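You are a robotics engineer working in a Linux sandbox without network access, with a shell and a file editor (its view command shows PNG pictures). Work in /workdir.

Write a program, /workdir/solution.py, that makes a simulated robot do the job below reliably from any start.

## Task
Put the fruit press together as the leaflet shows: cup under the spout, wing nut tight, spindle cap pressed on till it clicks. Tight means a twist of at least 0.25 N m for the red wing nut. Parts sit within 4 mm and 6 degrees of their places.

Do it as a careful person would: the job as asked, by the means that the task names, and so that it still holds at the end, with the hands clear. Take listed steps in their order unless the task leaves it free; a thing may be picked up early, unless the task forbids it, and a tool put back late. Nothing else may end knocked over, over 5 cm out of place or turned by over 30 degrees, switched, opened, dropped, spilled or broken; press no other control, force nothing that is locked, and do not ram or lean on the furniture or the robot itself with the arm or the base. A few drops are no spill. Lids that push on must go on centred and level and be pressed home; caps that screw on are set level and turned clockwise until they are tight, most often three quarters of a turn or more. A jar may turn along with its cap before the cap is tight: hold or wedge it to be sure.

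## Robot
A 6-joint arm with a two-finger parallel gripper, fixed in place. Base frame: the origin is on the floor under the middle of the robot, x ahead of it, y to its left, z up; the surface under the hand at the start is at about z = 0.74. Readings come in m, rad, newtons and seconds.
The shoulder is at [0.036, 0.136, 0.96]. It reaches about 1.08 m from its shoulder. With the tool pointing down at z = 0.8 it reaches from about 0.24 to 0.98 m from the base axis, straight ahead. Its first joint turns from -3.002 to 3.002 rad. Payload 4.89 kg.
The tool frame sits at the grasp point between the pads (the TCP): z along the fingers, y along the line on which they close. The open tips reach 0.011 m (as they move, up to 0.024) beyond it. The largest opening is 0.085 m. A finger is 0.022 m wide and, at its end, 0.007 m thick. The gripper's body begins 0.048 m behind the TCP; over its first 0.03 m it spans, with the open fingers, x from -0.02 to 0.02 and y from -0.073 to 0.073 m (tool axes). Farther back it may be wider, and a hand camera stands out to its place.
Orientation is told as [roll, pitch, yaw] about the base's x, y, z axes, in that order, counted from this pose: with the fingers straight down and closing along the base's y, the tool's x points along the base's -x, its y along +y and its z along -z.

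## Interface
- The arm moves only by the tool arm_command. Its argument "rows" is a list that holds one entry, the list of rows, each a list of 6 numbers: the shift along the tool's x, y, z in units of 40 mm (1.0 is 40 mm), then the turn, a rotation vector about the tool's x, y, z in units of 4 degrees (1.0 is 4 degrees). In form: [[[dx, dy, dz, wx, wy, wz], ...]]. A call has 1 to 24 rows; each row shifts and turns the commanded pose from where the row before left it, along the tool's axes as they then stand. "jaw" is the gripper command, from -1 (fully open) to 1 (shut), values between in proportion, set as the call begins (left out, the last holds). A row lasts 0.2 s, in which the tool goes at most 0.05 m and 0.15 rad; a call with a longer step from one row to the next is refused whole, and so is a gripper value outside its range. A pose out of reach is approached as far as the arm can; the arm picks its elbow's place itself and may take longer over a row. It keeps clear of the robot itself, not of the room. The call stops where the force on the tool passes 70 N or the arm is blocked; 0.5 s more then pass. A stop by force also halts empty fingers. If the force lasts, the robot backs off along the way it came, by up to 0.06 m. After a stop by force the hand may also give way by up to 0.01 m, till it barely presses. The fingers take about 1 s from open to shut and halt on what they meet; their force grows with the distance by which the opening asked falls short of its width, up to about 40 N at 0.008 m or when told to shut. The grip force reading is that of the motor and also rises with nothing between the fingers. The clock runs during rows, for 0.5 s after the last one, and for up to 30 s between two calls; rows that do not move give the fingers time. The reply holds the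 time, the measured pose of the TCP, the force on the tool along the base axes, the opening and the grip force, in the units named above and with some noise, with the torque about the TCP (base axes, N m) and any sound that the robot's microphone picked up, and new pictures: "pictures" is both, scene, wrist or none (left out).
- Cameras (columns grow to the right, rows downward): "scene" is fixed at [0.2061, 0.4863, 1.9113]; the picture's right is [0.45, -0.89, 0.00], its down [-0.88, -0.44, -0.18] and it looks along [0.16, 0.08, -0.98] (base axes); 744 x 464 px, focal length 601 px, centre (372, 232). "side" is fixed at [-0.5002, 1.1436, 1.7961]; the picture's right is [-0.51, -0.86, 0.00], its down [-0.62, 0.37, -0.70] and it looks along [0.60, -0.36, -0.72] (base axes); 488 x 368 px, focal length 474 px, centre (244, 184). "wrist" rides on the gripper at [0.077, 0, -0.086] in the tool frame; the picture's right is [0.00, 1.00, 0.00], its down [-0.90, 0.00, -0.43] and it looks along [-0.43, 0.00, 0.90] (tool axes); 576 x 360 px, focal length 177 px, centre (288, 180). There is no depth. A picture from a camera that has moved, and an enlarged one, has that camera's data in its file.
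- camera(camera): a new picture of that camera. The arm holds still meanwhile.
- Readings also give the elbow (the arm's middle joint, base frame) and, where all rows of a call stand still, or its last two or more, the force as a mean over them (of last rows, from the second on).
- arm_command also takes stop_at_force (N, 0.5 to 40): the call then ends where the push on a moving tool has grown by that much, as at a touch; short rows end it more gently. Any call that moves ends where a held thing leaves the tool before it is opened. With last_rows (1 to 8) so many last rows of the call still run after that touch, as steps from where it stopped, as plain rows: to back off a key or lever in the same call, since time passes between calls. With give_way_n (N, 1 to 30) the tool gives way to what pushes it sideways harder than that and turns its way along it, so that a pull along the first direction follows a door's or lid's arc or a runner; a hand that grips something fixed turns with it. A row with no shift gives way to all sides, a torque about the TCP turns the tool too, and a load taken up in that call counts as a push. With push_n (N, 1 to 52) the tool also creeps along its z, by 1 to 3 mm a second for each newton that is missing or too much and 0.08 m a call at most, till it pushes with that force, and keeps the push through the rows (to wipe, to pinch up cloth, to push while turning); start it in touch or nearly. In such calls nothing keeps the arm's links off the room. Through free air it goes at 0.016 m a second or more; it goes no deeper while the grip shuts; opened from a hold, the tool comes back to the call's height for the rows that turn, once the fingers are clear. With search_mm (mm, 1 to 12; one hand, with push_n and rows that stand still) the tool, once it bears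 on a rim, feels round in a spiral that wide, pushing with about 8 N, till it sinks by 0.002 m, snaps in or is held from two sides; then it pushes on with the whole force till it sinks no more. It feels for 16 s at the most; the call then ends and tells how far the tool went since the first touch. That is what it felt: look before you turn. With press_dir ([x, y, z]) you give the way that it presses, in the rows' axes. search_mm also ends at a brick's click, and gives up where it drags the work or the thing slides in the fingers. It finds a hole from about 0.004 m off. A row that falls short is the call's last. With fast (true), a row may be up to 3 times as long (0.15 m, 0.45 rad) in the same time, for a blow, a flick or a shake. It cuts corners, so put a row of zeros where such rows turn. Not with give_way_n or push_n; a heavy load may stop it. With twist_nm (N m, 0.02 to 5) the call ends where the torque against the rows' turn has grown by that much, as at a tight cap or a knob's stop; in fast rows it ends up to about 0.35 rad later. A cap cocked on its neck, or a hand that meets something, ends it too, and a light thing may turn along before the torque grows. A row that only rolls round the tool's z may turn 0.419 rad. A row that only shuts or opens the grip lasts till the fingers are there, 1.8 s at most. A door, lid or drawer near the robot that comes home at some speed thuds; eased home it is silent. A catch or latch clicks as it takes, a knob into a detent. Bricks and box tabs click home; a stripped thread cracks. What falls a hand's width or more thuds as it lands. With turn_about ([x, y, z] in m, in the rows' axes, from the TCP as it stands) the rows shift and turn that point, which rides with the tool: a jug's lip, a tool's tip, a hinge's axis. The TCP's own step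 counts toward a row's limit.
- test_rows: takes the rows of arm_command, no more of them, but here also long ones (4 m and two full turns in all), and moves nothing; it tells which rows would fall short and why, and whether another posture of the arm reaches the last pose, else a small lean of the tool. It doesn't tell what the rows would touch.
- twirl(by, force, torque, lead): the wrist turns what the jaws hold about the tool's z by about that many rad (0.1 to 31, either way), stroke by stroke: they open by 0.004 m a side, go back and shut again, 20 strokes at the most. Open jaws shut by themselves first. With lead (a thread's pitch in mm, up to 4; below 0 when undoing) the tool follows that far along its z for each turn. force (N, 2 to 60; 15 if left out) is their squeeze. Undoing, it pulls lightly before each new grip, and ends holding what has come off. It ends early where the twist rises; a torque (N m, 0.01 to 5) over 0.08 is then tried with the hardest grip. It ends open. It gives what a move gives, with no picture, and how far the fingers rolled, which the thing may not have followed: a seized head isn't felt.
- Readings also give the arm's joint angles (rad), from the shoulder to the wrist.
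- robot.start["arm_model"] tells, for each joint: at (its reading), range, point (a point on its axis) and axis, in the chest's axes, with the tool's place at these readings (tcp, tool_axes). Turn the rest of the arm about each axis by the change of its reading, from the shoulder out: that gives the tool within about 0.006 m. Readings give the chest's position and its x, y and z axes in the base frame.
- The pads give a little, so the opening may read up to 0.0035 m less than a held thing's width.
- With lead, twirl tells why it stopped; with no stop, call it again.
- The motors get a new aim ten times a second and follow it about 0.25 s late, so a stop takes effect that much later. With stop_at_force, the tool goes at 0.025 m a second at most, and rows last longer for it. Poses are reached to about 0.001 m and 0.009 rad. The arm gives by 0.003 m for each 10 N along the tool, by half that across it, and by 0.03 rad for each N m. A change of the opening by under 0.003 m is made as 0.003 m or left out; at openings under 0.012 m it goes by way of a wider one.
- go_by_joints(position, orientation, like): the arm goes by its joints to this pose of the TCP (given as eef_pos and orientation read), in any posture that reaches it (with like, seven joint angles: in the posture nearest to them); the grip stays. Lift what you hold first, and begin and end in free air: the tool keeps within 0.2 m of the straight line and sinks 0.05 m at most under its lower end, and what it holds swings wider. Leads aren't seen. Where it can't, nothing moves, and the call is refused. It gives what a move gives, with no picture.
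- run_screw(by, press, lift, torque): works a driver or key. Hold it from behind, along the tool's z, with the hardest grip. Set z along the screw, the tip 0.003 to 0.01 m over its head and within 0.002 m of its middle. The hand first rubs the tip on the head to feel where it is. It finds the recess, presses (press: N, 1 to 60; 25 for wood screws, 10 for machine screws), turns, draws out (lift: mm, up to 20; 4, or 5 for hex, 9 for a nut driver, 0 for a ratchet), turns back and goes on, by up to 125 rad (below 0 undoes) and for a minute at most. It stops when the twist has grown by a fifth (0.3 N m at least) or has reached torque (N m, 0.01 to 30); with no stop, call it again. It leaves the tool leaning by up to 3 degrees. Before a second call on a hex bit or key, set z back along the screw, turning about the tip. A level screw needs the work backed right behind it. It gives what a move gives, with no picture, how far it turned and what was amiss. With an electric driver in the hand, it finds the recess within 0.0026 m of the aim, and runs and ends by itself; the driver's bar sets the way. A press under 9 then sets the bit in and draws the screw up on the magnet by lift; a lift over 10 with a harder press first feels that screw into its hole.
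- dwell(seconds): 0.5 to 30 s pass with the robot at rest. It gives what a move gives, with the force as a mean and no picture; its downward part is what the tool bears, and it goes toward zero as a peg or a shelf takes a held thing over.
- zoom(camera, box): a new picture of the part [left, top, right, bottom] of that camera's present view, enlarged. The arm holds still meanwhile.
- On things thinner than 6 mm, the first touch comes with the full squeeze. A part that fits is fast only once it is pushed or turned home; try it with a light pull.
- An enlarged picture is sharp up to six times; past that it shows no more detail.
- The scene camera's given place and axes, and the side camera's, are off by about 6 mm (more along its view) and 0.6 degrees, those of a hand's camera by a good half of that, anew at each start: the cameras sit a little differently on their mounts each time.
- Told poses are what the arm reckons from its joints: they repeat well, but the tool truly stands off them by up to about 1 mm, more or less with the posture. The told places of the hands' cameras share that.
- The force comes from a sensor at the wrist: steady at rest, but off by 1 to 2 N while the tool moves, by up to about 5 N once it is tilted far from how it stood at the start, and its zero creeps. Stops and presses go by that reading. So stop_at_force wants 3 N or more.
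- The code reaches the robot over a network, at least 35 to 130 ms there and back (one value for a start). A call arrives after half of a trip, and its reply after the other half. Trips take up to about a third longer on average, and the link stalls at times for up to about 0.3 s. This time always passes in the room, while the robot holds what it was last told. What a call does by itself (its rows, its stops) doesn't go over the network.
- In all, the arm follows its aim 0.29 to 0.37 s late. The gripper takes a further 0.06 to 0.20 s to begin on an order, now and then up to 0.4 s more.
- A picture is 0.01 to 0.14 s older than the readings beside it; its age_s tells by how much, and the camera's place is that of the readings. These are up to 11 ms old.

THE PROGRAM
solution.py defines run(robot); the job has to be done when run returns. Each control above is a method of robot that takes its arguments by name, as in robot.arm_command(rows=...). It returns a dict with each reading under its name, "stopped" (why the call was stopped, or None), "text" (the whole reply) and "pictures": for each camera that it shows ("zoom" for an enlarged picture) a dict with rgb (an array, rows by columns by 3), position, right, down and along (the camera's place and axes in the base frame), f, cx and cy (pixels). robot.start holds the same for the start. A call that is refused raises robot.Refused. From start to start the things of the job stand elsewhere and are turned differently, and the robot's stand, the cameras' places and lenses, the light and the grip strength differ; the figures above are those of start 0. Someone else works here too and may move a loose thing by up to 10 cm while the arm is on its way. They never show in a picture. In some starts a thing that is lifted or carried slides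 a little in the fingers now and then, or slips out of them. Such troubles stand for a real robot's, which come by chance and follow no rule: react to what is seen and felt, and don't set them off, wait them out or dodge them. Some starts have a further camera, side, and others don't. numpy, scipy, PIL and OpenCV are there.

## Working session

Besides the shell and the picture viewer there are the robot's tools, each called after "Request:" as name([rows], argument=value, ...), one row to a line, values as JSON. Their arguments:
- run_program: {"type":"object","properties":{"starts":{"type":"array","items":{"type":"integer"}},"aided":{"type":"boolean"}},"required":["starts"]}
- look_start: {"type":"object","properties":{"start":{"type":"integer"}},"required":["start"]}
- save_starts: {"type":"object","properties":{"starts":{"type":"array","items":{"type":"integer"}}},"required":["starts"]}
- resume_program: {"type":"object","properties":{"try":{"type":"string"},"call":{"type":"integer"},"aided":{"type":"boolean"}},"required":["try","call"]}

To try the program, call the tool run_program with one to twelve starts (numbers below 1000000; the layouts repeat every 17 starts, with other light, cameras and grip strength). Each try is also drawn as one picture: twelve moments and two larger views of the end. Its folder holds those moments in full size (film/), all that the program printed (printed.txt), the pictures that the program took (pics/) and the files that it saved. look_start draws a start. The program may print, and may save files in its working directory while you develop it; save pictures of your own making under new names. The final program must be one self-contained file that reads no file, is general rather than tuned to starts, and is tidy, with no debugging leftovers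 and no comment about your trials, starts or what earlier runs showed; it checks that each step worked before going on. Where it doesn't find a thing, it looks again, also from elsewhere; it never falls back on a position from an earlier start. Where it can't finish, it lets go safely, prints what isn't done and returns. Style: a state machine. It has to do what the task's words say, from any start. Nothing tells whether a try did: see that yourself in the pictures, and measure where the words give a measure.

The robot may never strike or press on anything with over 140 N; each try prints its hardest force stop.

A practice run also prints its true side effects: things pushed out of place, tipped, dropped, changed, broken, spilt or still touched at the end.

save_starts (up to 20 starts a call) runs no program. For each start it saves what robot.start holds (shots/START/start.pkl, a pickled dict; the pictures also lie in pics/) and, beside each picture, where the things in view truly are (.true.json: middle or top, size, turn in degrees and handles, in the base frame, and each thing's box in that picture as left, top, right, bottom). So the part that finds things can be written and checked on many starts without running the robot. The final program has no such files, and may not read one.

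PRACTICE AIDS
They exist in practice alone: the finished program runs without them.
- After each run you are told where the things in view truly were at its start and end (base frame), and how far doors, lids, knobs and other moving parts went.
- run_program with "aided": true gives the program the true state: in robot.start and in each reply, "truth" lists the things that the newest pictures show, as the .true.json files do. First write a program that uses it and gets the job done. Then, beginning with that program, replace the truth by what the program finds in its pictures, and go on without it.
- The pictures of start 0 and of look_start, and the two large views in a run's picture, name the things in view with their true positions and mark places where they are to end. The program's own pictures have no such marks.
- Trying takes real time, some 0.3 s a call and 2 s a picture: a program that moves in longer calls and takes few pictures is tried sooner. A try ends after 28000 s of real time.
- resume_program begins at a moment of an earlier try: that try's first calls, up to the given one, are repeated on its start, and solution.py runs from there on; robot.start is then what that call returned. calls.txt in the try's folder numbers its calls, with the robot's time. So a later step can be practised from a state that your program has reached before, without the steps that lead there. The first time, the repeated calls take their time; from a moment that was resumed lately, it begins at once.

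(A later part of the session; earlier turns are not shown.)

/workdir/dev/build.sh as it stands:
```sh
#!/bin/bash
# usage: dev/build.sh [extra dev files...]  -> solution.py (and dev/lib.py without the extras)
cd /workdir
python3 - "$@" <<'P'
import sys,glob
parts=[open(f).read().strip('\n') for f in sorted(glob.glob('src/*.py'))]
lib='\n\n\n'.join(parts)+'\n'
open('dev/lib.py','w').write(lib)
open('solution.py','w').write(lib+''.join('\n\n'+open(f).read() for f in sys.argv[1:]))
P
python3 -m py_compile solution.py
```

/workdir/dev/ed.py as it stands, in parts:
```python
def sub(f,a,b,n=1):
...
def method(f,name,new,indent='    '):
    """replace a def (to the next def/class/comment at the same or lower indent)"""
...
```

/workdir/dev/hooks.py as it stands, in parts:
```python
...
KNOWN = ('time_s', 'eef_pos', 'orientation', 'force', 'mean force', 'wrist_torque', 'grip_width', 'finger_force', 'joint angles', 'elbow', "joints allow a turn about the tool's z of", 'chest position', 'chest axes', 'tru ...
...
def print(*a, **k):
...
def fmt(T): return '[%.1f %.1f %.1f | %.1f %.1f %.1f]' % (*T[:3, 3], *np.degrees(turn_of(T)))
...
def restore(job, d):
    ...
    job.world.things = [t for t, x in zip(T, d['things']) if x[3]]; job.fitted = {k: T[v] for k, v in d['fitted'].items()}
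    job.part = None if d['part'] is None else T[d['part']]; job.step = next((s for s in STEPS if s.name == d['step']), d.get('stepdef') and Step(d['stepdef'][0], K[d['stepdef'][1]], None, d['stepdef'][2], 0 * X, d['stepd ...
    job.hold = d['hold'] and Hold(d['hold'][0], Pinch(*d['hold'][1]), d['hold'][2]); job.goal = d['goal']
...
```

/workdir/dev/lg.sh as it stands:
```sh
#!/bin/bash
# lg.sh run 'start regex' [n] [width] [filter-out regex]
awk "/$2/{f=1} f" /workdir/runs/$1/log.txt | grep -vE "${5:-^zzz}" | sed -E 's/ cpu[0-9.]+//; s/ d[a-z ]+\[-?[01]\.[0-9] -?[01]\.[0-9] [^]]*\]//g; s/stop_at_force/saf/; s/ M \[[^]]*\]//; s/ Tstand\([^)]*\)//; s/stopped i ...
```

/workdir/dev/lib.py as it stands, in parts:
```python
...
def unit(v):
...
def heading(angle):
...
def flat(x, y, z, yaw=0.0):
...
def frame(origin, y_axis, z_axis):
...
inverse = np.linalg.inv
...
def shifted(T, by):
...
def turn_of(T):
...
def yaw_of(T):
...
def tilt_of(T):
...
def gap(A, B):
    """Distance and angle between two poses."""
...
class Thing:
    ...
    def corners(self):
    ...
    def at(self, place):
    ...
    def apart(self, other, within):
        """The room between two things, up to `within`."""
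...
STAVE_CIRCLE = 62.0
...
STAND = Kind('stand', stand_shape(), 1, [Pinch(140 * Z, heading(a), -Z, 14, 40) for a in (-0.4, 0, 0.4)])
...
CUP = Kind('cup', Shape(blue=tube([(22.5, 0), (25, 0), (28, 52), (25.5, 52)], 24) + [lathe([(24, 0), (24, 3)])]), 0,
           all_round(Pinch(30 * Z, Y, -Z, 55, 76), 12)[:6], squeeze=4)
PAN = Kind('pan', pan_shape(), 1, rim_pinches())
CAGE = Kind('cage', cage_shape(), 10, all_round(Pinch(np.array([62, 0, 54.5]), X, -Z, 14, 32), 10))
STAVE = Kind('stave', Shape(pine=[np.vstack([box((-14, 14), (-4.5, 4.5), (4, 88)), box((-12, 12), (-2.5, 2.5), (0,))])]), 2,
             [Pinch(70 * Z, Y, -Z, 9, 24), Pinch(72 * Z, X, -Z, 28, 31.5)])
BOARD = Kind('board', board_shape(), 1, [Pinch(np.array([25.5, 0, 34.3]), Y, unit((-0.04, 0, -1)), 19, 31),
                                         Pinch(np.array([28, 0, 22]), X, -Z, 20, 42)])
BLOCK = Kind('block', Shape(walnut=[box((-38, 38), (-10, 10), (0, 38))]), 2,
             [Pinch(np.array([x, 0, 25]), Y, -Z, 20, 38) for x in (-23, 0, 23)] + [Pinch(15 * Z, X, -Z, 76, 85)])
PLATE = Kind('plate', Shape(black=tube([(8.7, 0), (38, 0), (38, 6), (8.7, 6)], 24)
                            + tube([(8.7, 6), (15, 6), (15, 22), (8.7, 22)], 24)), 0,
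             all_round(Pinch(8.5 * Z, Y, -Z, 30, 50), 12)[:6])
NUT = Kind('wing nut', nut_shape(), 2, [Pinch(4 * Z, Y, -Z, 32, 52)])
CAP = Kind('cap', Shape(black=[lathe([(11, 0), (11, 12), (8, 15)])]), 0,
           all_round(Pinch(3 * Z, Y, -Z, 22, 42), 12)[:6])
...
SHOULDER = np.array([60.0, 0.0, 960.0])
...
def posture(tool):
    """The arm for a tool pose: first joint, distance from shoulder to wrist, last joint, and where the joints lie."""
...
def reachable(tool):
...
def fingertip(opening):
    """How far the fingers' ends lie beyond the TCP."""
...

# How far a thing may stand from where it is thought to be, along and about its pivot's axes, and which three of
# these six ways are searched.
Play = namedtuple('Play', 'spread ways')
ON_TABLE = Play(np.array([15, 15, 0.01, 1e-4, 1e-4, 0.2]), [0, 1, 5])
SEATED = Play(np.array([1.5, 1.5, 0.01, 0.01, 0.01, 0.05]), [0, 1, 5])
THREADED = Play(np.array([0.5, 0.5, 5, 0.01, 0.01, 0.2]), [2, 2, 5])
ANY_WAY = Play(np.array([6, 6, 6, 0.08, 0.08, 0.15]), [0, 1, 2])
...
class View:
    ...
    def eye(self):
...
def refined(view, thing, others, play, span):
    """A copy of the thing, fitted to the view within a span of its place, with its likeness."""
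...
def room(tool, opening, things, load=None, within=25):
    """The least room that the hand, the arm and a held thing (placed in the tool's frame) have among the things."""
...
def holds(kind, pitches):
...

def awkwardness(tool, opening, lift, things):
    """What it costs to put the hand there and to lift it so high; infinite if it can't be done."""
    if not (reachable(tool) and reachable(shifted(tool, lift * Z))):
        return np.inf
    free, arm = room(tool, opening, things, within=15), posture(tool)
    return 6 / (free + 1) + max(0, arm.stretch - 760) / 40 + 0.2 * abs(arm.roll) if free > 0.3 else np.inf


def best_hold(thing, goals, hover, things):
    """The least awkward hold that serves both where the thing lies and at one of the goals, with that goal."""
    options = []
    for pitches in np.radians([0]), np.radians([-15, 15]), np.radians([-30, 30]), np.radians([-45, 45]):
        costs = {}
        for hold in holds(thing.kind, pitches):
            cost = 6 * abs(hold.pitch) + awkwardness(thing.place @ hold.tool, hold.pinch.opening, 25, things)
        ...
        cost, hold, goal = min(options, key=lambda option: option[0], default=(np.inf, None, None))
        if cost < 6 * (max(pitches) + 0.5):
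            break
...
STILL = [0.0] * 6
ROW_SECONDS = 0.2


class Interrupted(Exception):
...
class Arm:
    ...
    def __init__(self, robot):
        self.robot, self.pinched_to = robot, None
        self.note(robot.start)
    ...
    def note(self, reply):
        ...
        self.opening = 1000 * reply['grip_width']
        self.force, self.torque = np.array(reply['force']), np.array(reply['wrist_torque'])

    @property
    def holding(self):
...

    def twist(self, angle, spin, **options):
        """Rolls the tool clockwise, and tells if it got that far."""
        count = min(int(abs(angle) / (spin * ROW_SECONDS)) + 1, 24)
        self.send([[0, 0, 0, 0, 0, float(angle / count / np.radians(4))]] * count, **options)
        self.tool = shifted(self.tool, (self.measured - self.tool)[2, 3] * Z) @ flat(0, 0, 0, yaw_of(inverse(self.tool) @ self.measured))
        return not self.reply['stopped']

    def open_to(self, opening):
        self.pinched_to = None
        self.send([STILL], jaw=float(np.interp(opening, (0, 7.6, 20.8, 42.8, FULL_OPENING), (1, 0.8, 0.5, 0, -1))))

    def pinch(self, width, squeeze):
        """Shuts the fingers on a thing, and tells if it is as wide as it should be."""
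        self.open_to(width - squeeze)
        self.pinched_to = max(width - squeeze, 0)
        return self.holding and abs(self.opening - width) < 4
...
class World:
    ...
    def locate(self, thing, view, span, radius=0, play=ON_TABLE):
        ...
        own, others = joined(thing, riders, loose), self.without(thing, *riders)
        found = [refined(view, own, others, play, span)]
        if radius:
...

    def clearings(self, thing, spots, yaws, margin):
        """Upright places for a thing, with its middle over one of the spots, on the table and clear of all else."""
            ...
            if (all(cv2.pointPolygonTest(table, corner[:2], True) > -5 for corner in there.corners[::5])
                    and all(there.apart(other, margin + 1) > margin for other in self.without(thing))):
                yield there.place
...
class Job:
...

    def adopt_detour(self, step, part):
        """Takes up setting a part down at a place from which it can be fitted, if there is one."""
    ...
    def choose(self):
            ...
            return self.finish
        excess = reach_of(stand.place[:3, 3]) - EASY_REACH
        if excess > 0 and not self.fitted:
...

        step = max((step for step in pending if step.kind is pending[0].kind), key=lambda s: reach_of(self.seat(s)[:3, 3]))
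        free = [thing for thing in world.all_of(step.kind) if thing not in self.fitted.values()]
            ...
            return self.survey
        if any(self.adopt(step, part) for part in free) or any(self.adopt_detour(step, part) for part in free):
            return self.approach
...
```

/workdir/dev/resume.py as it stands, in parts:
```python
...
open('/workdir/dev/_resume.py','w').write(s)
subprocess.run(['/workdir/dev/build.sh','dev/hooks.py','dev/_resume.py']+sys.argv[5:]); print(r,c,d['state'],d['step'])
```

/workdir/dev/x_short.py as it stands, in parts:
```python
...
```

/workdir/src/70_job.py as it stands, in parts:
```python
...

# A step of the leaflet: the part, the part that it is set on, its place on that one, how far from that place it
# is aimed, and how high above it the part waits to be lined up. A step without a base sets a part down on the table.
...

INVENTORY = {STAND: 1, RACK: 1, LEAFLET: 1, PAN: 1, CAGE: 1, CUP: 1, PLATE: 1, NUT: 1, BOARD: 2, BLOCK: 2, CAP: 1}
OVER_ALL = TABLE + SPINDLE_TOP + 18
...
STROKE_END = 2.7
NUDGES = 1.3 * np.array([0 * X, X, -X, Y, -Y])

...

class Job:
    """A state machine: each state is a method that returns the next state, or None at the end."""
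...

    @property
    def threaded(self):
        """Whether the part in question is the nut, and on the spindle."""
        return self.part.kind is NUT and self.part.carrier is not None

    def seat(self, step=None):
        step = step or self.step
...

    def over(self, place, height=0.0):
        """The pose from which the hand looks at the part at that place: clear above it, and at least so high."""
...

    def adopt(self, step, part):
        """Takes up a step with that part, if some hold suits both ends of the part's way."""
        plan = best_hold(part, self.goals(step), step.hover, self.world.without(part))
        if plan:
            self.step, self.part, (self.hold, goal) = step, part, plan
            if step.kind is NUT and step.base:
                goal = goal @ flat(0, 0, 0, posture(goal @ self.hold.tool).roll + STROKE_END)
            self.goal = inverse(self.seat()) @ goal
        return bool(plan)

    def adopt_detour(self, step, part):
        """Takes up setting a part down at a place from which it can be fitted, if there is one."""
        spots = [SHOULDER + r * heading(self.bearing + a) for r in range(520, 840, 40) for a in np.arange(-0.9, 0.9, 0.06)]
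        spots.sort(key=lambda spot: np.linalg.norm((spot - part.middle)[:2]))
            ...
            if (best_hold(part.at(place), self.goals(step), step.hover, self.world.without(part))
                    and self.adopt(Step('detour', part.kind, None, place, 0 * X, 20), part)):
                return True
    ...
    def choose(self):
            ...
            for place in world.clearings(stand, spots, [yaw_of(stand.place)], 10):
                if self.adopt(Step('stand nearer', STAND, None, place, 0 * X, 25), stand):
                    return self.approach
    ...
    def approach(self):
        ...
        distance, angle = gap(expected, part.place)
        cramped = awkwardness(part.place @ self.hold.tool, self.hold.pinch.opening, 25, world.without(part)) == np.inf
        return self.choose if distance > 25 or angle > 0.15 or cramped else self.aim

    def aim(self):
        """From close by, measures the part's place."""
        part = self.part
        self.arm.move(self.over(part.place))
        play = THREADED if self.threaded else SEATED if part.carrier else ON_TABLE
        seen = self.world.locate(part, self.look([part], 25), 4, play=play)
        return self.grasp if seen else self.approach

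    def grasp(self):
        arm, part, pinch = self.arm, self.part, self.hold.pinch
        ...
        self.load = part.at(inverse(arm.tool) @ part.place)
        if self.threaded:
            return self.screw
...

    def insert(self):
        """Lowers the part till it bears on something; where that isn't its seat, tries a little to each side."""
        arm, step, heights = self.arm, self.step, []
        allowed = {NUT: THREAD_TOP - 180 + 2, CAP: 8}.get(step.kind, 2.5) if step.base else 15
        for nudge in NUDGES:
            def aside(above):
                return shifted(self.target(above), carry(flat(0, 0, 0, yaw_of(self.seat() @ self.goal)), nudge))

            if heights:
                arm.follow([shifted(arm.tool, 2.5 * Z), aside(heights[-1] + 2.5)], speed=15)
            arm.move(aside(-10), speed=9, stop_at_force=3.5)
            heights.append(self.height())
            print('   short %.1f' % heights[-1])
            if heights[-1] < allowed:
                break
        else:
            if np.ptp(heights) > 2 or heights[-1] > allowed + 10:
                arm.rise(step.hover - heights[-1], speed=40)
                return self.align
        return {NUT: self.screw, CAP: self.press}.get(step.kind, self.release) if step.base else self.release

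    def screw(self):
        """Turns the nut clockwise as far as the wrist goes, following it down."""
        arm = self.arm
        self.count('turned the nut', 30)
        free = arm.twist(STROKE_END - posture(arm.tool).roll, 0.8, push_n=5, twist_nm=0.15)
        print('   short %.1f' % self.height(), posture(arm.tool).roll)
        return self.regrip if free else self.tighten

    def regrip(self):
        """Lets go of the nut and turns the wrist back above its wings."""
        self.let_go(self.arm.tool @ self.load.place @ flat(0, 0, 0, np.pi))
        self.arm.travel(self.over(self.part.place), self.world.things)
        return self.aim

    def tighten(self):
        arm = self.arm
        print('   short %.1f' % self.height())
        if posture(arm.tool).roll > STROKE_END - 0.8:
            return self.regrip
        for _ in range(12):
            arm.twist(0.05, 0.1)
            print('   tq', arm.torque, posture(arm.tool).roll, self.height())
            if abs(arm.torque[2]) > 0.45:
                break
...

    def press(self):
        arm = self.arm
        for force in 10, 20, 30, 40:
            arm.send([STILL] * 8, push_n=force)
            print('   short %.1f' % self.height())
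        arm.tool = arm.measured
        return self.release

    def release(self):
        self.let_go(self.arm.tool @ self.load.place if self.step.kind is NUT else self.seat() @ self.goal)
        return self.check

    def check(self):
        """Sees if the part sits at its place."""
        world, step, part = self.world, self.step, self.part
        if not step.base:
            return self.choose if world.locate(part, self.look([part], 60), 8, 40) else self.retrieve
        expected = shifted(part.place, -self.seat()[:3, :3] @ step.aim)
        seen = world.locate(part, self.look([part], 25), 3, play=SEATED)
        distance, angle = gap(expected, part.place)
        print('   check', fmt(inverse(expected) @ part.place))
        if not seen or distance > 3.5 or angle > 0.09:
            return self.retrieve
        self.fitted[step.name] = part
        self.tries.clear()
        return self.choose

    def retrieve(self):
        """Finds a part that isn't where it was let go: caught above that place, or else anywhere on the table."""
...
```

View /workdir/pics/m1.png

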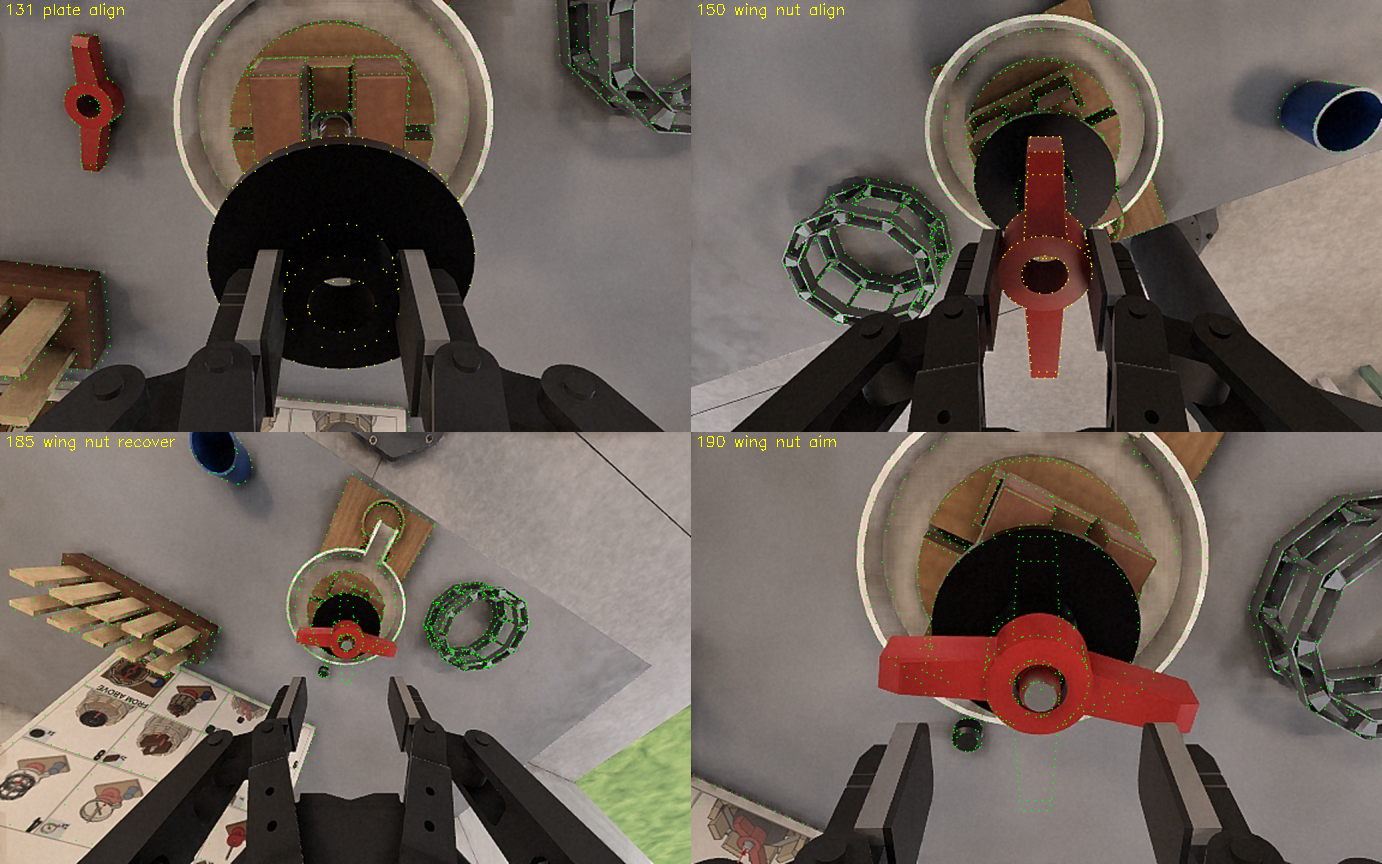

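```bash
cd /workdir/dev; python3 -c "
import pickle;print(sorted(pickle.load(open('/workdir/runs/014_start4/views.pkl','rb'))))"; python3 ov.py 014_start4 237,256,261,268,285,291 3 0.9 nodots
```

```text
[157, 165, 173, 181, 189, 197, 205, 213, 221, 229, 237, 256, 259, 261, 267, 268, 286, 289, 291, 297, 298, 300, 318, 321, 323, 329, 330, 332, 344, 362, 365, 367, 373, 374, 376, 394, 397, 399, 405, 406, 424, 427, 429, 435, 436]Traceback (most recent call last):
  File "/workdir/dev/ov.py", line 9, in <module>
    v,T,H=shot(r,c); im=drawn(v,T,H,1.5*max(1,sc),len(sys.argv)<=5); k=sc*576/im.shape[1]; im=cv2.resize(im,None,fx=k,fy=k,interpolation=cv2.INTER_AREA)
          ~~~~^^^^^
  File "/workdir/dev/truth.py", line 49, in shot
    d=pickle.load(open(rundir(r)+'/views.pkl','rb'))[call]
      ~~~~~~~~~~~~~~~~~~~~~~~~~~~~~~~~~~~~~~~~~~~~~~^^^^^^
KeyError: 285
```

```bash
cd /workdir/dev; python3 ov.py 014_start4 237,256,261,268,286,291 3 0.9 nodots
```

```text
(no output)
```

View /workdir/pics/m1.png

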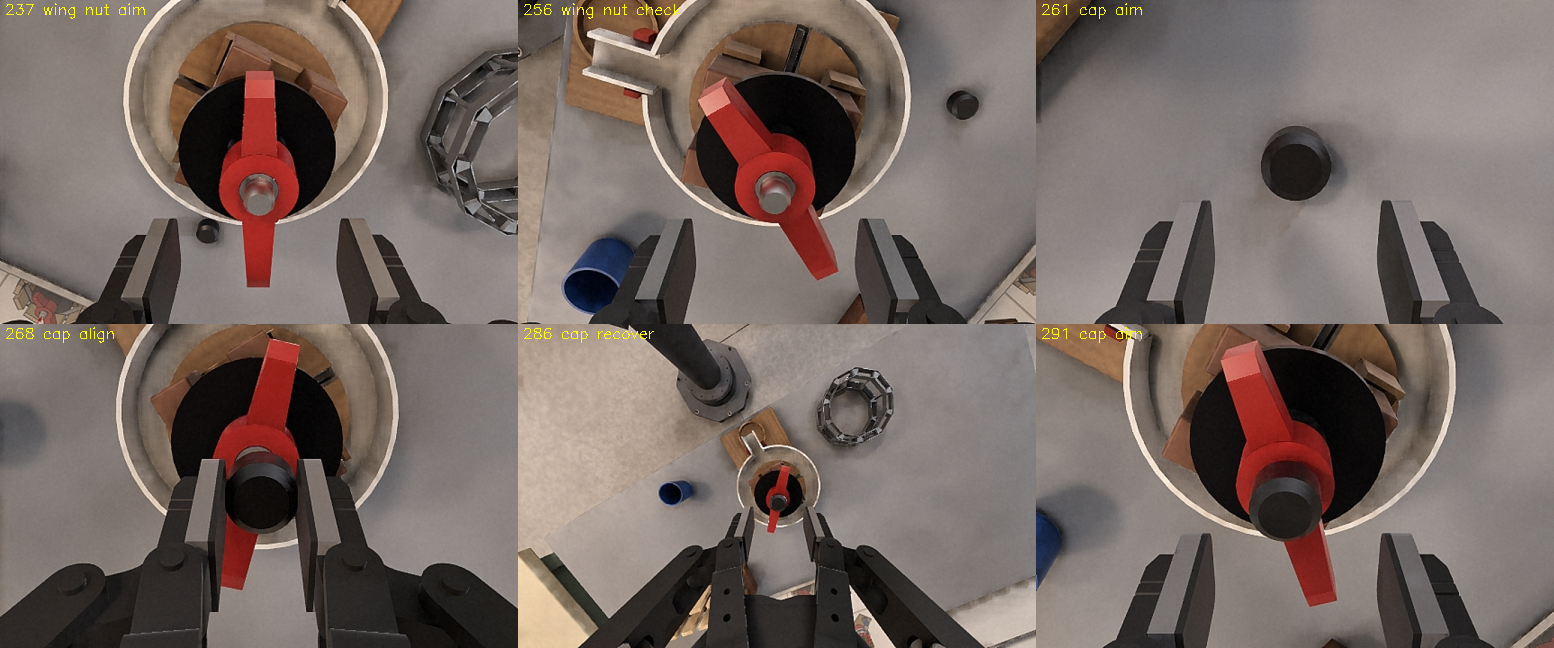

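```bash
cd /workdir/dev; cat > x_nut.py <<'E'
def _tighten(self):
    arm = self.arm
    for goal in (0.4, 0.4, 0.4, 0.3, 0.3, 0.3):
        arm.twist(0.7, 0.2, twist_nm=goal)
        print('   tq', arm.torque, posture(arm.tool).roll, self.height())
        if abs(arm.torque[2]) > 1.2 or posture(arm.tool).roll > 2.2: break
    self.load.place = flat(0, 0, 0, -0.55) @ self.load.place
    return self.release
def _press(self):
    arm = self.arm
    for force in 6, 10:
        arm.send([STILL] * 12, push_n=force)
        print('   short %.1f' % self.height())
    arm.tool = arm.measured
    self.let_go(self.seat() @ self.goal)
    v = self.look([self.part], 25)
    arm.rise(15)
    arm.open_to(0)
    top = self.seat() @ flat(0, 0, 15)
    tool = frame(top[:3, 3] + (fingertip(0)) * Z, unit(arm.tool[:3, 1] * (1, 1, 0)), -Z)
    arm.move(shifted(tool, 20 * Z), speed=50)
    v = self.look([self.part], 25)
    arm.move(shifted(tool, -5 * Z), speed=9, stop_at_force=3.5)
    print('   top %.1f' % (arm.measured[2, 3] - tool[2, 3]))
    for force in 8, 12, 16, 20, 25, 30, 35, 40, 45, 52:
        arm.send([STILL] * 6, push_n=force)
        print('   top %.1f' % (arm.measured[2, 3] - tool[2, 3]), [k for k in arm.reply if k not in KNOWN])
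    arm.tool = arm.measured
    arm.rise(25, speed=40)
    arm.open_to(42)
    self.look([self.part], 25)
    raise SystemExit
Job.tighten, Job.press = _tighten, _press
def _check(self, f=Job.check):
    self.look([self.part], 25); self.fitted[self.step.name] = self.part; self.tries.clear(); return self.choose
Job.check = _check
E
cd ..; python3 dev/resume.py 014_start4 241 "" "" dev/x_short.py dev/x_nut.py; sed -n 236,244p runs/014_start4/calls.txt
```

```text
/workdir/runs/014_start4 241 tighten wing nut
236 558.1 s arm_command
237 558.2 s zoom
238 559.6 s arm_command
239 562.0 s arm_command
240 563.9 s arm_command
241 566.3 s arm_command
242 567.6 s arm_command
243 568.9 s arm_command
244 570.2 s arm_command
```

Request:
resume_program(try="014_start4", call=241)

```text
start 4: the program ran to its end; ended at 1095 s after 342 calls; force stops 0; side effects: press cap is still touched; picture: runs/015_start4/film.png
truly, at the start (base frame, m): press stand middle [0.364, 0.528, 0.845], turned -43.0 degrees; blue juice cup middle [0.489, 0.326, 0.766], turned -140.0 degrees; white juice pan middle [0.257, 0.902, 0.751], turned 133.0 degrees; hoop cage middle [0.197, 0.665, 0.773], turned 26.0 degrees; stave middle [0.673, 0.527, 0.792], turned -51.0 degrees; stave middle [0.702, 0.492, 0.792], turned -51.0 degrees; stave middle [0.73, 0.457, 0.792], turned -51.0 degrees; stave middle [0.758, 0.422, 0.792], turned -51.0 degrees; stave middle [0.787, 0.387, 0.792], turned -51.0 degrees; stave middle [0.71, 0.557, 0.792], turned -51.0 degrees; stave middle [0.739, 0.522, 0.792], turned -51.0 degrees; stave middle [0.767, 0.487, 0.792], turned -51.0 degrees; stave middle [0.796, 0.453, 0.792], turned -51.0 degrees; stave middle [0.824, 0.418, 0.792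], turned -51.0 degrees; half-round pressing board middle [0.598, 0.397, 0.761], turned -46.0 degrees; pressing block middle [0.692, 0.325, 0.759], turned -10.0 degrees
truly, at the end (base frame, m): press stand middle [0.365, 0.528, 0.845], turned -43.0 degrees; blue juice cup middle [0.489, 0.326, 0.766], turned -140.0 degrees; white juice pan middle [0.382, 0.545, 0.831], turned -43.0 degrees; hoop cage middle [0.197, 0.665, 0.773], turned 26.0 degrees; stave middle [0.673, 0.527, 0.792], turned -51.0 degrees; stave middle [0.702, 0.492, 0.792], turned -51.0 degrees; stave middle [0.73, 0.457, 0.792], turned -51.0 degrees; stave middle [0.758, 0.422, 0.792], turned -51.0 degrees; stave middle [0.787, 0.387, 0.792], turned -51.0 degrees; stave middle [0.71, 0.557, 0.792], turned -51.0 degrees; stave middle [0.739, 0.522, 0.792], turned -51.0 degrees; stave middle [0.767, 0.487, 0.792], turned -51.0 degrees; stave middle [0.796, 0.453, 0.792], turned -51.0 degrees; stave middle [0.824, 0.418, 0.792], turned -51.0 degrees; half-round pressing board middle [0.376, 0.537, 0.845], turned 138.0 degrees; pressing block middle [0.407, 0.541, 0.879], turned -42.0 degrees
Giving up: carried the part too often.
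fitted 7
```

```bash
cd /workdir; cut -c1-260 runs/015_start4/log.txt | sed -E 's/ cpu[0-9.]+//; s/ Tstand.*//' | head -60
```

```text
   #242 t571.0 twist_nm=0.40 z207.8 F [0.5, 0.0, 0.1] M [-0.01, -0.04, 0.34] w32.0/21N 
   tq [-0.01 -0.04  0.34] 1.3749030215318245 0.6577670466502923
   #243 t573.1 twist_nm=0.40 z207.7 F [0.1, 0.4, 0.2] M [0.01, 0.04, 0.07] w32.0/21N stopped in row 6: the torque grew by the amount asked; the commanded pose is now the measured one STOP
   tq [0.01 0.04 0.07] 1.538910345587691 0.5577670466502695
   #244 t574.1 twist_nm=0.40 z207.8 F [-0.5, 0.6, -0.1] M [0.06, 0.05, -0.01] w32.0/21N stopped in row 3: the torque grew by the amount asked; the commanded pose is now the measured one STOP
   tq [ 0.06  0.05 -0.01] 1.5469128149568478 0.6577670466502923
   #245 t575.1 twist_nm=0.30 z207.8 F [-0.1, 0.4, -0.3] M [0.02, 0.03, -0.02] w32.0/21N stopped in row 3: the torque grew by the amount asked; the commanded pose is now the measured one STOP
   tq [ 0.02  0.03 -0.02] 1.5539224651946024 0.6577670466502923
   #246 t576.1 twist_nm=0.30 z207.8 F [0.4, 0.3, 0.2] M [-0.01, 0.08, -0.02] w32.0/21N stopped in row 3: the torque grew by the amount asked; the commanded pose is now the measured one STOP
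   tq [-0.01  0.08 -0.02] 1.5619331190190058 0.6577670466502923
   #247 t577.1 twist_nm=0.30 z207.8 F [-0.3, 0.8, 0.3] M [-0.07, -0.04, -0.02] w32.0/21N stopped in row 3: the torque grew by the amount asked; the commanded pose is now the measured one STOP
   tq [-0.07 -0.04 -0.02] 1.568933039039849 0.6577670466502923
wing nut TIGHTEN #241-247 slide[-0.0 -0.0 0.0 | 0.0 0.0 -31.5]
   #248 t578.7 jaw=-0.22 z207.8 F [0.3, 0.4, 0.2] M [-0.03, 0.03, -0.01] w51.6/0N 
wing nut RELEASE #247-249
wing nut CHECK #249-250
cap CHOOSE #250-250 pitch 15 tip [0. 0. 3.] roll 0.8/1.6
   #251 t582.7 jaw=0.02 z255.3 F [0.5, -0.2, -0.5] M [0.04, 0.06, -0.02] w41.6/0N 
cap APPROACH #250-253 cap:0.79,0.79,0.36,0.28 dcap[1.6 -1.2 -0.0 | -0.0 0.0 0.0]
cap AIM #253-255 cap:0.82 dcap[-0.1 -0.4 -0.0 | 0.0 0.0 -0.0]
   #257 t591.4 stop_at_force=4.00 z28.5 F [0.4, 0.2, 0.3] M [-0.02, 0.04, 0.01] w41.6/0N 
   #258 t593.5 jaw=0.65 z28.6 F [0.8, 0.2, 0.5] M [-0.02, 0.08, 0.0] w21.6/21N 
cap GRASP #255-259
cap CARRY #259-261 stand:0.40 dstand[-0.0 -0.6 0.0 | 0.0 0.0 0.5]
cap ALIGN #261-263 cap:0.73 stand:0.00 slide[0.1 -0.5 0.3 | 0.0 0.3 0.0]
   #264 t602.0 stop_at_force=3.50 z238.7 F [0.0, -0.4, 0.5] M [-0.18, -0.01, 0.04] w21.6/20N stopped in row 9: touch STOP
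   short 10.3
   #266 t604.6 stop_at_force=3.50 z239.6 F [-0.1, 0.8, -0.1] M [-0.09, -0.03, 0.02] w21.6/21N stopped in row 4: touch STOP
   short 11.2
   #268 t607.4 stop_at_force=3.50 z239.5 F [0.0, 1.1, 0.5] M [-0.14, -0.02, 0.03] w21.6/20N stopped in row 4: touch STOP
   short 11.1
   #270 t610.1 stop_at_force=3.50 z239.8 F [0.6, 1.0, 0.6] M [-0.12, 0.05, 0.02] w21.6/20N stopped in row 4: touch STOP
   short 11.4
   #272 t612.8 stop_at_force=3.50 z238.4 F [0.8, 0.5, 0.0] M [-0.11, 0.05, 0.01] w21.6/20N stopped in row 4: touch STOP
   short 10.0
cap INSERT #263-272
   #273 t615.9 push_n=6.00 z232.0 F [7.3, -1.9, 2.1] M [-0.16, -0.12, 0.05] w21.6/20N 
   short 3.6
   #274 t619.0 push_n=10.00 z231.7 F [6.2, -2.8, 10.0] M [-0.18, -0.08, 0.05] w21.6/20N 
   short 3.3
   #275 t620.8 jaw=0.02 z231.9 F [0.0, 0.7, -0.1] M [-0.08, -0.02, 0.02] w42.0/0N 
   #279 t625.1 jaw=1.00 z275.0 F [-0.1, 0.7, 0.0] M [-0.09, -0.03, 0.01] w0.0/17N 
   #282 t629.7 stop_at_force=3.50 z242.6 F [0.2, 0.0, 0.7] M [0.0, 0.0, -0.01] w0.0/11N stopped in row 13: touch STOP
   top 3.8
   #283 t631.6 push_n=8.00 z242.4 F [-0.2, -0.1, 8.4] M [-0.03, 0.02, 0.01] w0.0/11N 
   top 3.6 ['stopped', 'text', 'pictures']
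   #284 t633.5 push_n=12.00 z242.3 F [0.1, 0.5, 12.2] M [-0.02, 0.04, 0.01] w0.0/10N 
   top 3.5 ['stopped', 'text', 'pictures']
   #285 t635.4 push_n=16.00 z242.2 F [0.0, -0.8, 15.9] M [-0.11, 0.0, 0.03] w0.0/11N 
   top 3.4 ['stopped', 'text', 'pictures']
   #286 t637.3 push_n=20.00 z242.1 F [-0.4, 0.1, 20.3] M [-0.03, 0.09, 0.01] w0.0/11N 
   top 3.3 ['stopped', 'text', 'pictures']
   #287 t639.2 push_n=25.00 z240.8 F [-2.3, -2.9, 25.1] M [-0.11, 0.14, 0.0] w0.0/11N heard: snap 
   top 2.0 ['stopped', 'text', 'heard', 'pictures']
   #288 t641.1 push_n=30.00 z240.8 F [-2.6, -3.8, 29.2] M [-0.08, 0.21, 0.0] w0.0/11N 
   top 2.0 ['stopped', 'text', 'pictures']
   #289 t643.0 push_n=35.00 z240.7 F [-3.3, -4.3, 35.0] M [-0.15, 0.23, 0.0] w0.0/12N 
   top 1.9 ['stopped', 'text', 'pictures']
   #290 t644.9 push_n=40.00 z240.7 F [-3.6, -4.9, 39.4] M [-0.14, 0.26, 0.0] w0.0/11N 
   top 1.9 ['stopped', 'text', 'pictures']
```

```bash
cd /workdir/dev; cat > _e.py <<'E'
from ed import *
# vision: plays with several starts
sub(V,"""# How far a thing may stand from where it is thought to be, along and about its pivot's axes, and which three of
# these six ways are searched.
Play = namedtuple('Play', 'spread ways')""","""# How far a thing may stand from where it is thought to be, along and about its pivot's axes, which three of
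# these six ways are searched, and the offsets from which the search sets out.
Play = namedtuple('Play', 'spread ways starts', defaults=[[np.eye(4)]])""")
sub(V,"THREADED = Play(np.array([0.5, 0.5, 5, 0.01, 0.01, 0.2]), [2, 2, 5])","""THREADED = Play(np.array([0.5, 0.5, 5, 0.01, 0.01, 0.2]), [0, 2, 5],
                [flat(0, 0, up, i * np.pi / 16) for up in (-4, 0, 4) for i in range(-8, 8)])""")
sub(W,"found = [refined(view, own, others, play, span)]","found = [refined(view, own.at(own.place @ start), others, play, span) for start in play.starts]")
# planning
method(P,'awkwardness','''
def awkwardness(tool, opening, lift, things):
    """What it costs to put the hand there and to lift it so high; infinite if it can't be done."""
    if not (reachable(tool) and reachable(shifted(tool, lift * Z))):
        return np.inf
    free, arm = np.inf, posture(tool)
    for up in np.arange(0, lift, 20):
        free = min(free, room(shifted(tool, up * Z), opening, things, within=15))
        if free < 0.3:
            return np.inf
    return 6 / (free + 1) + max(0, arm.stretch - 760) / 40 + 0.2 * abs(arm.roll)
''','')
sub(P,"def best_hold(thing, goals, hover, things):","def best_hold(thing, goals, hover, things, leans=(0, 15, 30, 45)):")
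sub(P,"""    for pitches in np.radians([0]), np.radians([-15, 15]), np.radians([-30, 30]), np.radians([-45, 45]):
        costs = {}
        for hold in holds(thing.kind, pitches):""","""    for lean in np.radians(leans):
        costs = {}
        for hold in holds(thing.kind, {-lean, lean}):""")
sub(P,"if cost < 6 * (max(pitches) + 0.5):","if cost < 6 * (lean + 0.5):")
# arm
sub(A,"ROW_SECONDS = 0.2\n","ROW_SECONDS = 0.2\nGIVE_PER_NEWTON = 0.3\n")
sub(A,"self.robot, self.pinched_to = robot, None","self.robot, self.pinched_to, self.sounds = robot, None, ''")
sub(A,"np.array(reply['wrist_torque'])\n","np.array(reply['wrist_torque'])\n        self.sounds += str(reply.get('heard', ''))\n")
method(A,'twist','''
    def twist(self, angle, spin, **options):
        """Rolls the tool clockwise, and tells if it got that far."""
        count = min(int(abs(angle) / (spin * ROW_SECONDS)) + 1, 24)
        self.send([[0, 0, 0, 0, 0, float(angle / count / np.radians(4))]] * count, **options)
        self.tool = shifted(self.tool, (self.measured - self.tool)[2, 3] * Z)
        self.tool = self.tool @ flat(0, 0, 0, yaw_of(inverse(self.tool) @ self.measured))
        return not self.reply['stopped']

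    def push(self, force):
        """Presses downward with so many newtons, and eases off again."""
        self.send([STILL] * 6, push_n=force)
        self.tool = shifted(self.measured, -GIVE_PER_NEWTON * self.force[2] * Z)
        self.move(self.measured, speed=40)
''')
# job
s=open('/workdir/'+J).read(); a=s.index("# A step of the leaflet"); b=s.index("INVENTORY =")
s=s[:a]+'''# A step of the leaflet: the part, the part that it is set on, its place on that one, how high above that place it
# waits to be lined up, how far beside it it is aimed, how far short of it it may come to rest, and the force with
# which it is lowered. A step without a base sets a part down on the table.
Step = namedtuple('Step', 'name kind base place hover aim short force', defaults=(0 * X, 2.5, 3.5))

STEPS = [Step('cup', CUP, STAND, flat(124, 0, 16), 93, aim=1.2 * X),
         Step('pan', PAN, STAND, flat(0, 0, 80), 142),
         Step('cage', CAGE, PAN, flat(0, 0, 4), 34),
         *[Step(f'stave {i + 1}', STAVE, CAGE, flat(0, 0, 0, i * np.pi / 5) @ flat(STAVE_CIRCLE, 0, 0, np.pi / 2), 76)
           for i in range(10)],
         *[Step(f'board {i + 1}', BOARD, PAN, flat(0, 0, 4, i * np.pi), 136, aim=1.0 * X) for i in range(2)],
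         *[Step(f'block {i + 1}', BLOCK, PAN, flat(0, y, 40), 100) for i, y in enumerate((20, -20))],
         Step('plate', PLATE, STAND, flat(0, 0, 158), 63),
         Step('wing nut', NUT, STAND, flat(0, 0, 180), 41, short=16),
         Step('cap', CAP, NUT, flat(0, 0, 22), 19, short=4.5, force=8)]

'''+s[b:]
open('/workdir/'+J,'w').write(s)
sub(J,"NUDGES = 1.3 * np.array([0 * X, X, -X, Y, -Y])","TIGHT = 0.42\nNUDGES = [0 * X] + [size * way for size in (0.9, 1.8) for way in (X, -X, Y, -Y)]")
sub(J,"Step('detour', part.kind, None, place, 0 * X, 20)","Step('detour', part.kind, None, place, 20, short=15)")
sub(J,"Step('stand nearer', STAND, None, place, 0 * X, 25)","Step('stand nearer', STAND, None, place, 25, short=15)")
sub(J,'''    @property
    def threaded(self):
        """Whether the part in question is the nut, and on the spindle."""
        return self.part.kind is NUT and self.part.carrier is not None

''','')
sub(J,"class Job:",'''def threaded(part):
    """Whether the part is the nut, and on the spindle."""
    return part.kind is NUT and part.carrier is not None


def play_of(part):
    return THREADED if threaded(part) else SEATED if part.carrier else ON_TABLE


class Job:''')
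method(J,'adopt','''
    def adopt(self, step, part):
        """Takes up a step with that part, if some hold suits both ends of the part's way."""
        others = self.world.without(part)
        if threaded(part):
            plan = best_hold(part, [self.seat(step) @ flat(0, 0, 0, yaw_of(inverse(self.seat(step)) @ part.place))], 25, others, [0])
        else:
            plan = best_hold(part, self.goals(step), step.hover, others)
        if plan:
            self.step, self.part, (self.hold, goal) = step, part, plan
            self.goal = inverse(self.seat()) @ goal
        return bool(plan)
''')
method(J,'aim','''
    def aim(self):
        """From close by, measures the part's place."""
        part, expected = self.part, self.part.place
        self.arm.move(self.over(expected))
        if not self.world.locate(part, self.look([part], 25), 4, play=play_of(part)):
            return self.approach
        return self.grasp if gap(expected, part.place)[1] < 0.15 else self.choose
''')
sub(J,"if self.threaded:","if threaded(part):")
method(J,'insert','''
    def insert(self):
        """Lowers the part till it bears on something; where that isn't its seat, tries a little to each side."""
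        arm, step, heights = self.arm, self.step, []
        arm.sounds = ''
        for nudge in NUDGES:
            aside = shifted(self.target(0), carry(flat(0, 0, 0, yaw_of(self.seat() @ self.goal)), nudge))
            if heights:
                arm.follow([shifted(arm.tool, 2.5 * Z), shifted(aside, (heights[-1] + 2.5) * Z)], speed=15)
            arm.move(shifted(aside, -10 * Z), speed=9, stop_at_force=step.force)
            heights.append(self.height())
            print('   short %.1f' % heights[-1])
            if heights[-1] < step.short:
                break
        else:
            if np.ptp(heights) > 2 or heights[-1] > step.short + 10:
                arm.rise(step.hover - heights[-1], speed=40)
                return self.align
        return self.regrip if step.kind is NUT and step.base else self.release
''')
method(J,'screw','''
    def screw(self):
        """Turns the nut clockwise as far as the wrist goes, following it down. If it jams on its way, undoes it."""
        arm, roll = self.arm, posture(self.arm.tool).roll
        self.count('turned the nut', 30)
        free = arm.twist(STROKE_END - roll, 0.8, push_n=5, twist_nm=0.15)
        print('   short %.1f' % self.height(), posture(arm.tool).roll)
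        if not free and self.height() > 3.5:
            arm.twist(max(-2, -STROKE_END - posture(arm.tool).roll), 0.8)
        elif not free and posture(arm.tool).roll < STROKE_END - 1:
            return self.tighten
        return self.regrip
''')
method(J,'regrip','''
    def regrip(self):
        """Lets go of the nut on the spindle and turns the wrist back above its wings."""
        self.let_go(self.arm.tool @ self.load.place)
        if not self.adopt(self.step, self.part):
            return self.choose
        self.arm.travel(self.over(self.part.place), self.world.things)
        return self.aim
''')
method(J,'tighten','''
    def tighten(self):
        """Turns on slowly till the twist is firm. The pads may slip round the hub till they bear on the wings."""
        for _ in range(2):
            if not self.arm.twist(0.58, 0.125, twist_nm=max(TIGHT - self.arm.torque[2], 0.05)):
                self.let_go(self.arm.tool @ self.load.place)
                return self.check
        return self.regrip
''')
method(J,'press','''
    def press(self):
        """With the shut fingertips, presses on the cap harder and harder till it clicks."""
        arm, cap = self.arm, self.part
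        self.count('pressed the cap', 3)
        top = frame(cap.place[:3, 3] + (np.ptp(cap.corners[:, 2]) + fingertip(0)) * Z, unit(arm.tool[:3, 1] * (1, 1, 0)), -Z)
        arm.move(shifted(top, 25 * Z), speed=80)
        if not self.world.locate(cap, self.look([cap], 25), 3, play=SEATED):
            return self.retrieve
        arm.open_to(0)
        arm.move(shifted(top, -5 * Z), speed=12, stop_at_force=3.5)
        for force in 15, 25, 35, 45, 52:
            if not self.clicked():
                arm.push(force)
        arm.rise(25, speed=40)
        arm.open_to(self.hold.pinch.opening)
        return self.check if self.clicked() else self.press
''')
sub(J,"    def over(self, place",'''    def clicked(self):
        return any(word in self.arm.sounds for word in ('snap', 'click'))

    def over(self, place''')
method(J,'release','''
    def release(self):
        self.let_go(self.seat() @ self.goal)
        return self.press if self.step.kind is CAP and self.step.base else self.check
''')
method(J,'check','''
    def check(self):
        """Sees if the part sits at its place."""
        world, step, part = self.world, self.step, self.part
        if not step.base:
            return self.choose if world.locate(part, self.look([part], 60), 8, 40) else self.retrieve
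        seen = world.locate(part, self.look([part], 25), 3, play=play_of(part))
        offset = inverse(shifted(self.seat() @ self.goal, -self.seat()[:3, :3] @ step.aim)) @ part.place
        print('   check', fmt(offset))
        angle = tilt_of(offset) if threaded(part) else np.linalg.norm(turn_of(offset))
        if not seen or np.linalg.norm(offset[:3, 3]) > 3.5 or angle > 0.09:
            return self.retrieve
        self.fitted[step.name] = part
        self.tries.clear()
        return self.choose
''')
sub('dev/hooks.py',"d['stepdef'][2], 0 * X, d['stepdef'][3])","d['stepdef'][2], d['stepdef'][3], short=15)")
E
python3 _e.py; cd ..; dev/build.sh dev/hooks.py; grep -n "approach" src/70_job.py | head; dev/lg.sh 012_start14 'stand nearer' 14; python3 - <<'E'
import sys; sys.path.insert(0,'/workdir/dev')
from truth import *
for n in range(17):
    L=layout(n); s=[T for k,T in L if k is STAND][0]; print(n,round(reach_of(s[:3,3])),end='; ')
E
```

```text
222:                    return self.approach
230:            return self.approach
233:    def approach(self):
255:            return self.approach
267:            return self.approach
stand nearer CHOOSE #18-18 pitch -15 tip [  0.   0. 140.] roll -1.3/-2.3
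   #19 jaw=0.06 z359.9 F [-0.2, -0.1, 0.1] w40.0/0N 
stand nearer APPROACH #18-21 stand:0.52,0.52 cage:0.43 wing nut:0.74 dcage[3.3 6.9 -0.0 | -0.0 -0.0 -0.9] dwing nut[-0.5 5.6 -0.0 | 0.0 0.0 0.2] Tstand(0.9 0.6 0.0 0 t0)
stand nearer AIM #21-23 stand:0.46 Tstand(0.7 0.8 0.0 0 t0)
   #25 saf=6.00 z166.6 F [-1.0, 0.3, -0.1] w40.0/0N 
   #26 jaw=0.84 z166.7 F [0.4, 0.8, 0.1] w15.2/33N 
stand nearer GRASP #23-27
stand nearer ALIGN #27-29 stand:0.49,0.49 slide[2.8 -0.0 0.6 | 0.1 -0.9 0.1]
   #30 saf=3.50 z168.8 F [3.4, 6.1, -10.5] w15.2/33N row 4: touch STOP
   short 1.7
stand nearer INSERT #29-30
   #31 jaw=0.06 z167.6 F [-0.6, -0.9, -0.3] w39.7/0N 
stand nearer RELEASE #30-32
   check [-0.0 0.0 0.0 | 0.0 0.0 0.0]
0 750; 1 735; 2 727; 3 830; 4 650; 5 769; 6 776; 7 704; 8 836; 9 717; 10 743; 11 728; 12 736; 13 727; 14 854; 15 793; 16 782; 
```

```bash
cd /workdir; python3 -c "
import cv2,numpy as np
ims=[cv2.imread(f'shots/{n}/pics/000_scene.png') for n in (14,8)]
cv2.imwrite('pics/m1.png',np.hstack(ims))"; dev/lg.sh 013_start14 'SURVEY' 12 400
```

```text
 SURVEY #0-5 stand:0.60,0.26 rack:0.54,0.15 leaflet:0.48,0.34 pan:0.63,0.55 cage:0.53,0.52 cup:0.51,0.50 plate:0.81,0.79 wing nut:0.67,0.66 board:0.67,0.61 block:0.77,0.41 cap:0.53,0.52
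stand 575 673 -133; rack 725 508 -45; leaflet 571 885 48; pan 163 916 -119; cage 412 852 -16; cup 539 442 -0; plate 672 386 0; wing nut 407 528 -21; board 590 470 50; board 910 607 150; block 715 292 -92; block 716 314 -92; cap 405 425 -0
   #6 jaw=-1.00 z329.7 F [-0.3, 0.5, -0.4] w85.3/0N 
 CALIBRATE #5-15 stand:0.63,0.63 cam[0.3 -1.7 -0.6 | -0.0 0.2 0.1] stand[578.4 679.1 740.0 | 0.0 0.0 -133.3]
pan CHOOSE #15-15 pitch 0 tip [19.64 73.31  6.5 ] roll 0.4/2.3
   #16 jaw=0.47 z270.0 F [0.1, -0.6, 0.3] w22.3/0N 
pan APPROACH #15-18 pan:0.59,0.56 Tpan(-0.1 -0.1 0.0 0 t0)
pan AIM #18-20 pan:0.42 Tpan(-0.1 -0.3 0.0 1 t0)
   #22 saf=4.00 z30.0 F [0.0, -0.1, 0.2] w22.3/0N 
   #23 jaw=1.00 z29.9 F [-0.2, 0.4, 0.5] w4.0/35N 
pan GRASP #20-24
pan CARRY #24-26 stand:0.54 Tpan(2.1 0.8 -0.2 -0 t0)
```

View /workdir/pics/m1.png

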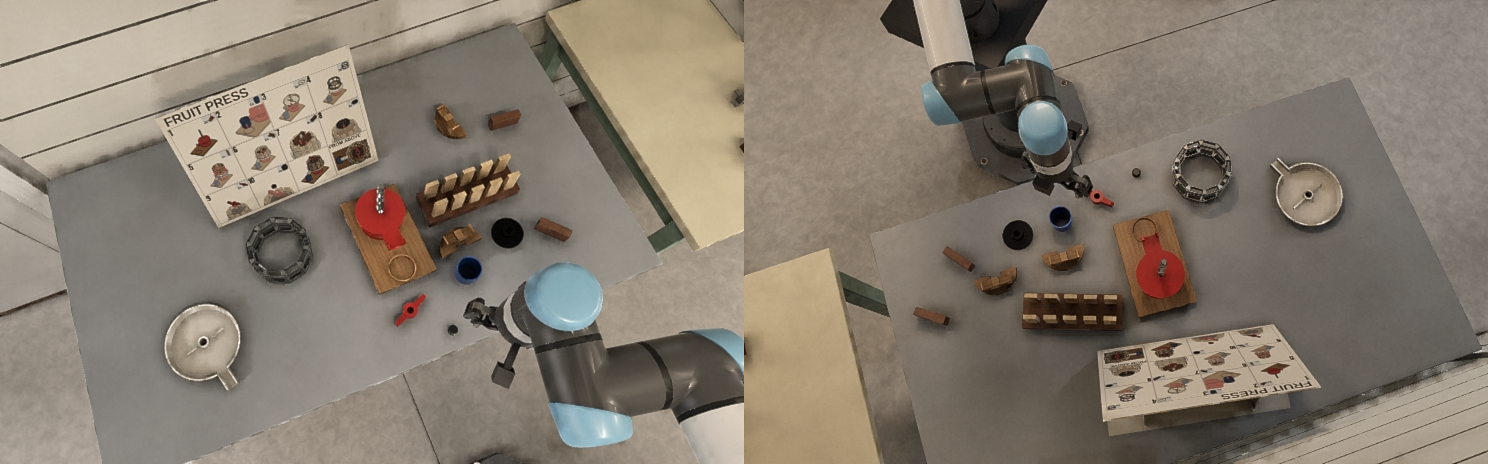

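```bash
cd /workdir/dev; cat > _e.py <<'E'
from ed import *
method(J,'adopt_detour','''
    def adopt_detour(self, part, step=None, avoid=()):
        """Takes up setting a part down at the nearest clear place, one from which it can be fitted if a step is named."""
        others = self.world.without(part)
        spots = [SHOULDER + r * heading(self.bearing + a) for r in range(520, 840, 40) for a in np.arange(-0.9, 0.9, 0.06)]
        spots.sort(key=lambda spot: np.linalg.norm((spot - part.middle)[:2]))
        yaws = yaw_of(part.place) + np.array([0, 1, -1, 2, -2, 3, -3, 4])[:8 if part.kind.turns else 1] * np.pi / 4
        for place in itertools.islice(self.world.clearings(part, spots, yaws, 35, avoid), 40):
            if ((not step or best_hold(part.at(place), self.goals(step), step.hover, others))
                    and self.adopt(Step('detour', part.kind, None, place, 20, short=15), part)):
                return True
        return False

    def adopt_nearer_stand(self):
        """Takes up drawing the stand within easy reach, or first setting aside what lies in its way."""
        world, stand = self.world, self.world.first(STAND)
        inward = np.arctan2(*(SHOULDER - stand.place[:3, 3])[1::-1])
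        distance = max(44, reach_of(stand.place[:3, 3]) - EASY_REACH)
        moves = [distance * heading(inward + a) for a in (0, 0.3, -0.3, 0.6, -0.6)]
        for place in world.clearings(stand, [stand.middle + move for move in moves], [yaw_of(stand.place)], 10):
            if self.adopt(Step('stand nearer', STAND, None, place, 25, short=15), stand):
                return True
        for there in (stand.at(shifted(stand.place, move)) for move in moves):
            blockers = [thing for thing in world.without(stand) if thing.apart(there, 11) <= 10]
            if all(t.kind.pinches for t in blockers) and any(self.adopt_detour(t, avoid=[there]) for t in blockers):
                return True
        return False
''')
s=open('/workdir/'+J).read(); a=s.index("        excess = reach_of(stand"); b=s.index("        step = max((step for")
s=s[:a]+'''        if not self.fitted and reach_of(stand.place[:3, 3]) > EASY_REACH and self.tries['went for the part'] < 5:
            if self.adopt_nearer_stand():
                return self.approach

'''+s[b:]
open('/workdir/'+J,'w').write(s)
sub(J,"self.adopt_detour(step, part)","self.adopt_detour(part, step)")
sub(W,"def clearings(self, thing, spots, yaws, margin):","def clearings(self, thing, spots, yaws, margin, avoid=()):")
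sub(W,"for other in self.without(thing))):","for other in [*self.without(thing), *avoid])):")
E
python3 _e.py; cd ..; dev/build.sh dev/hooks.py
```

```text
(no output)
```

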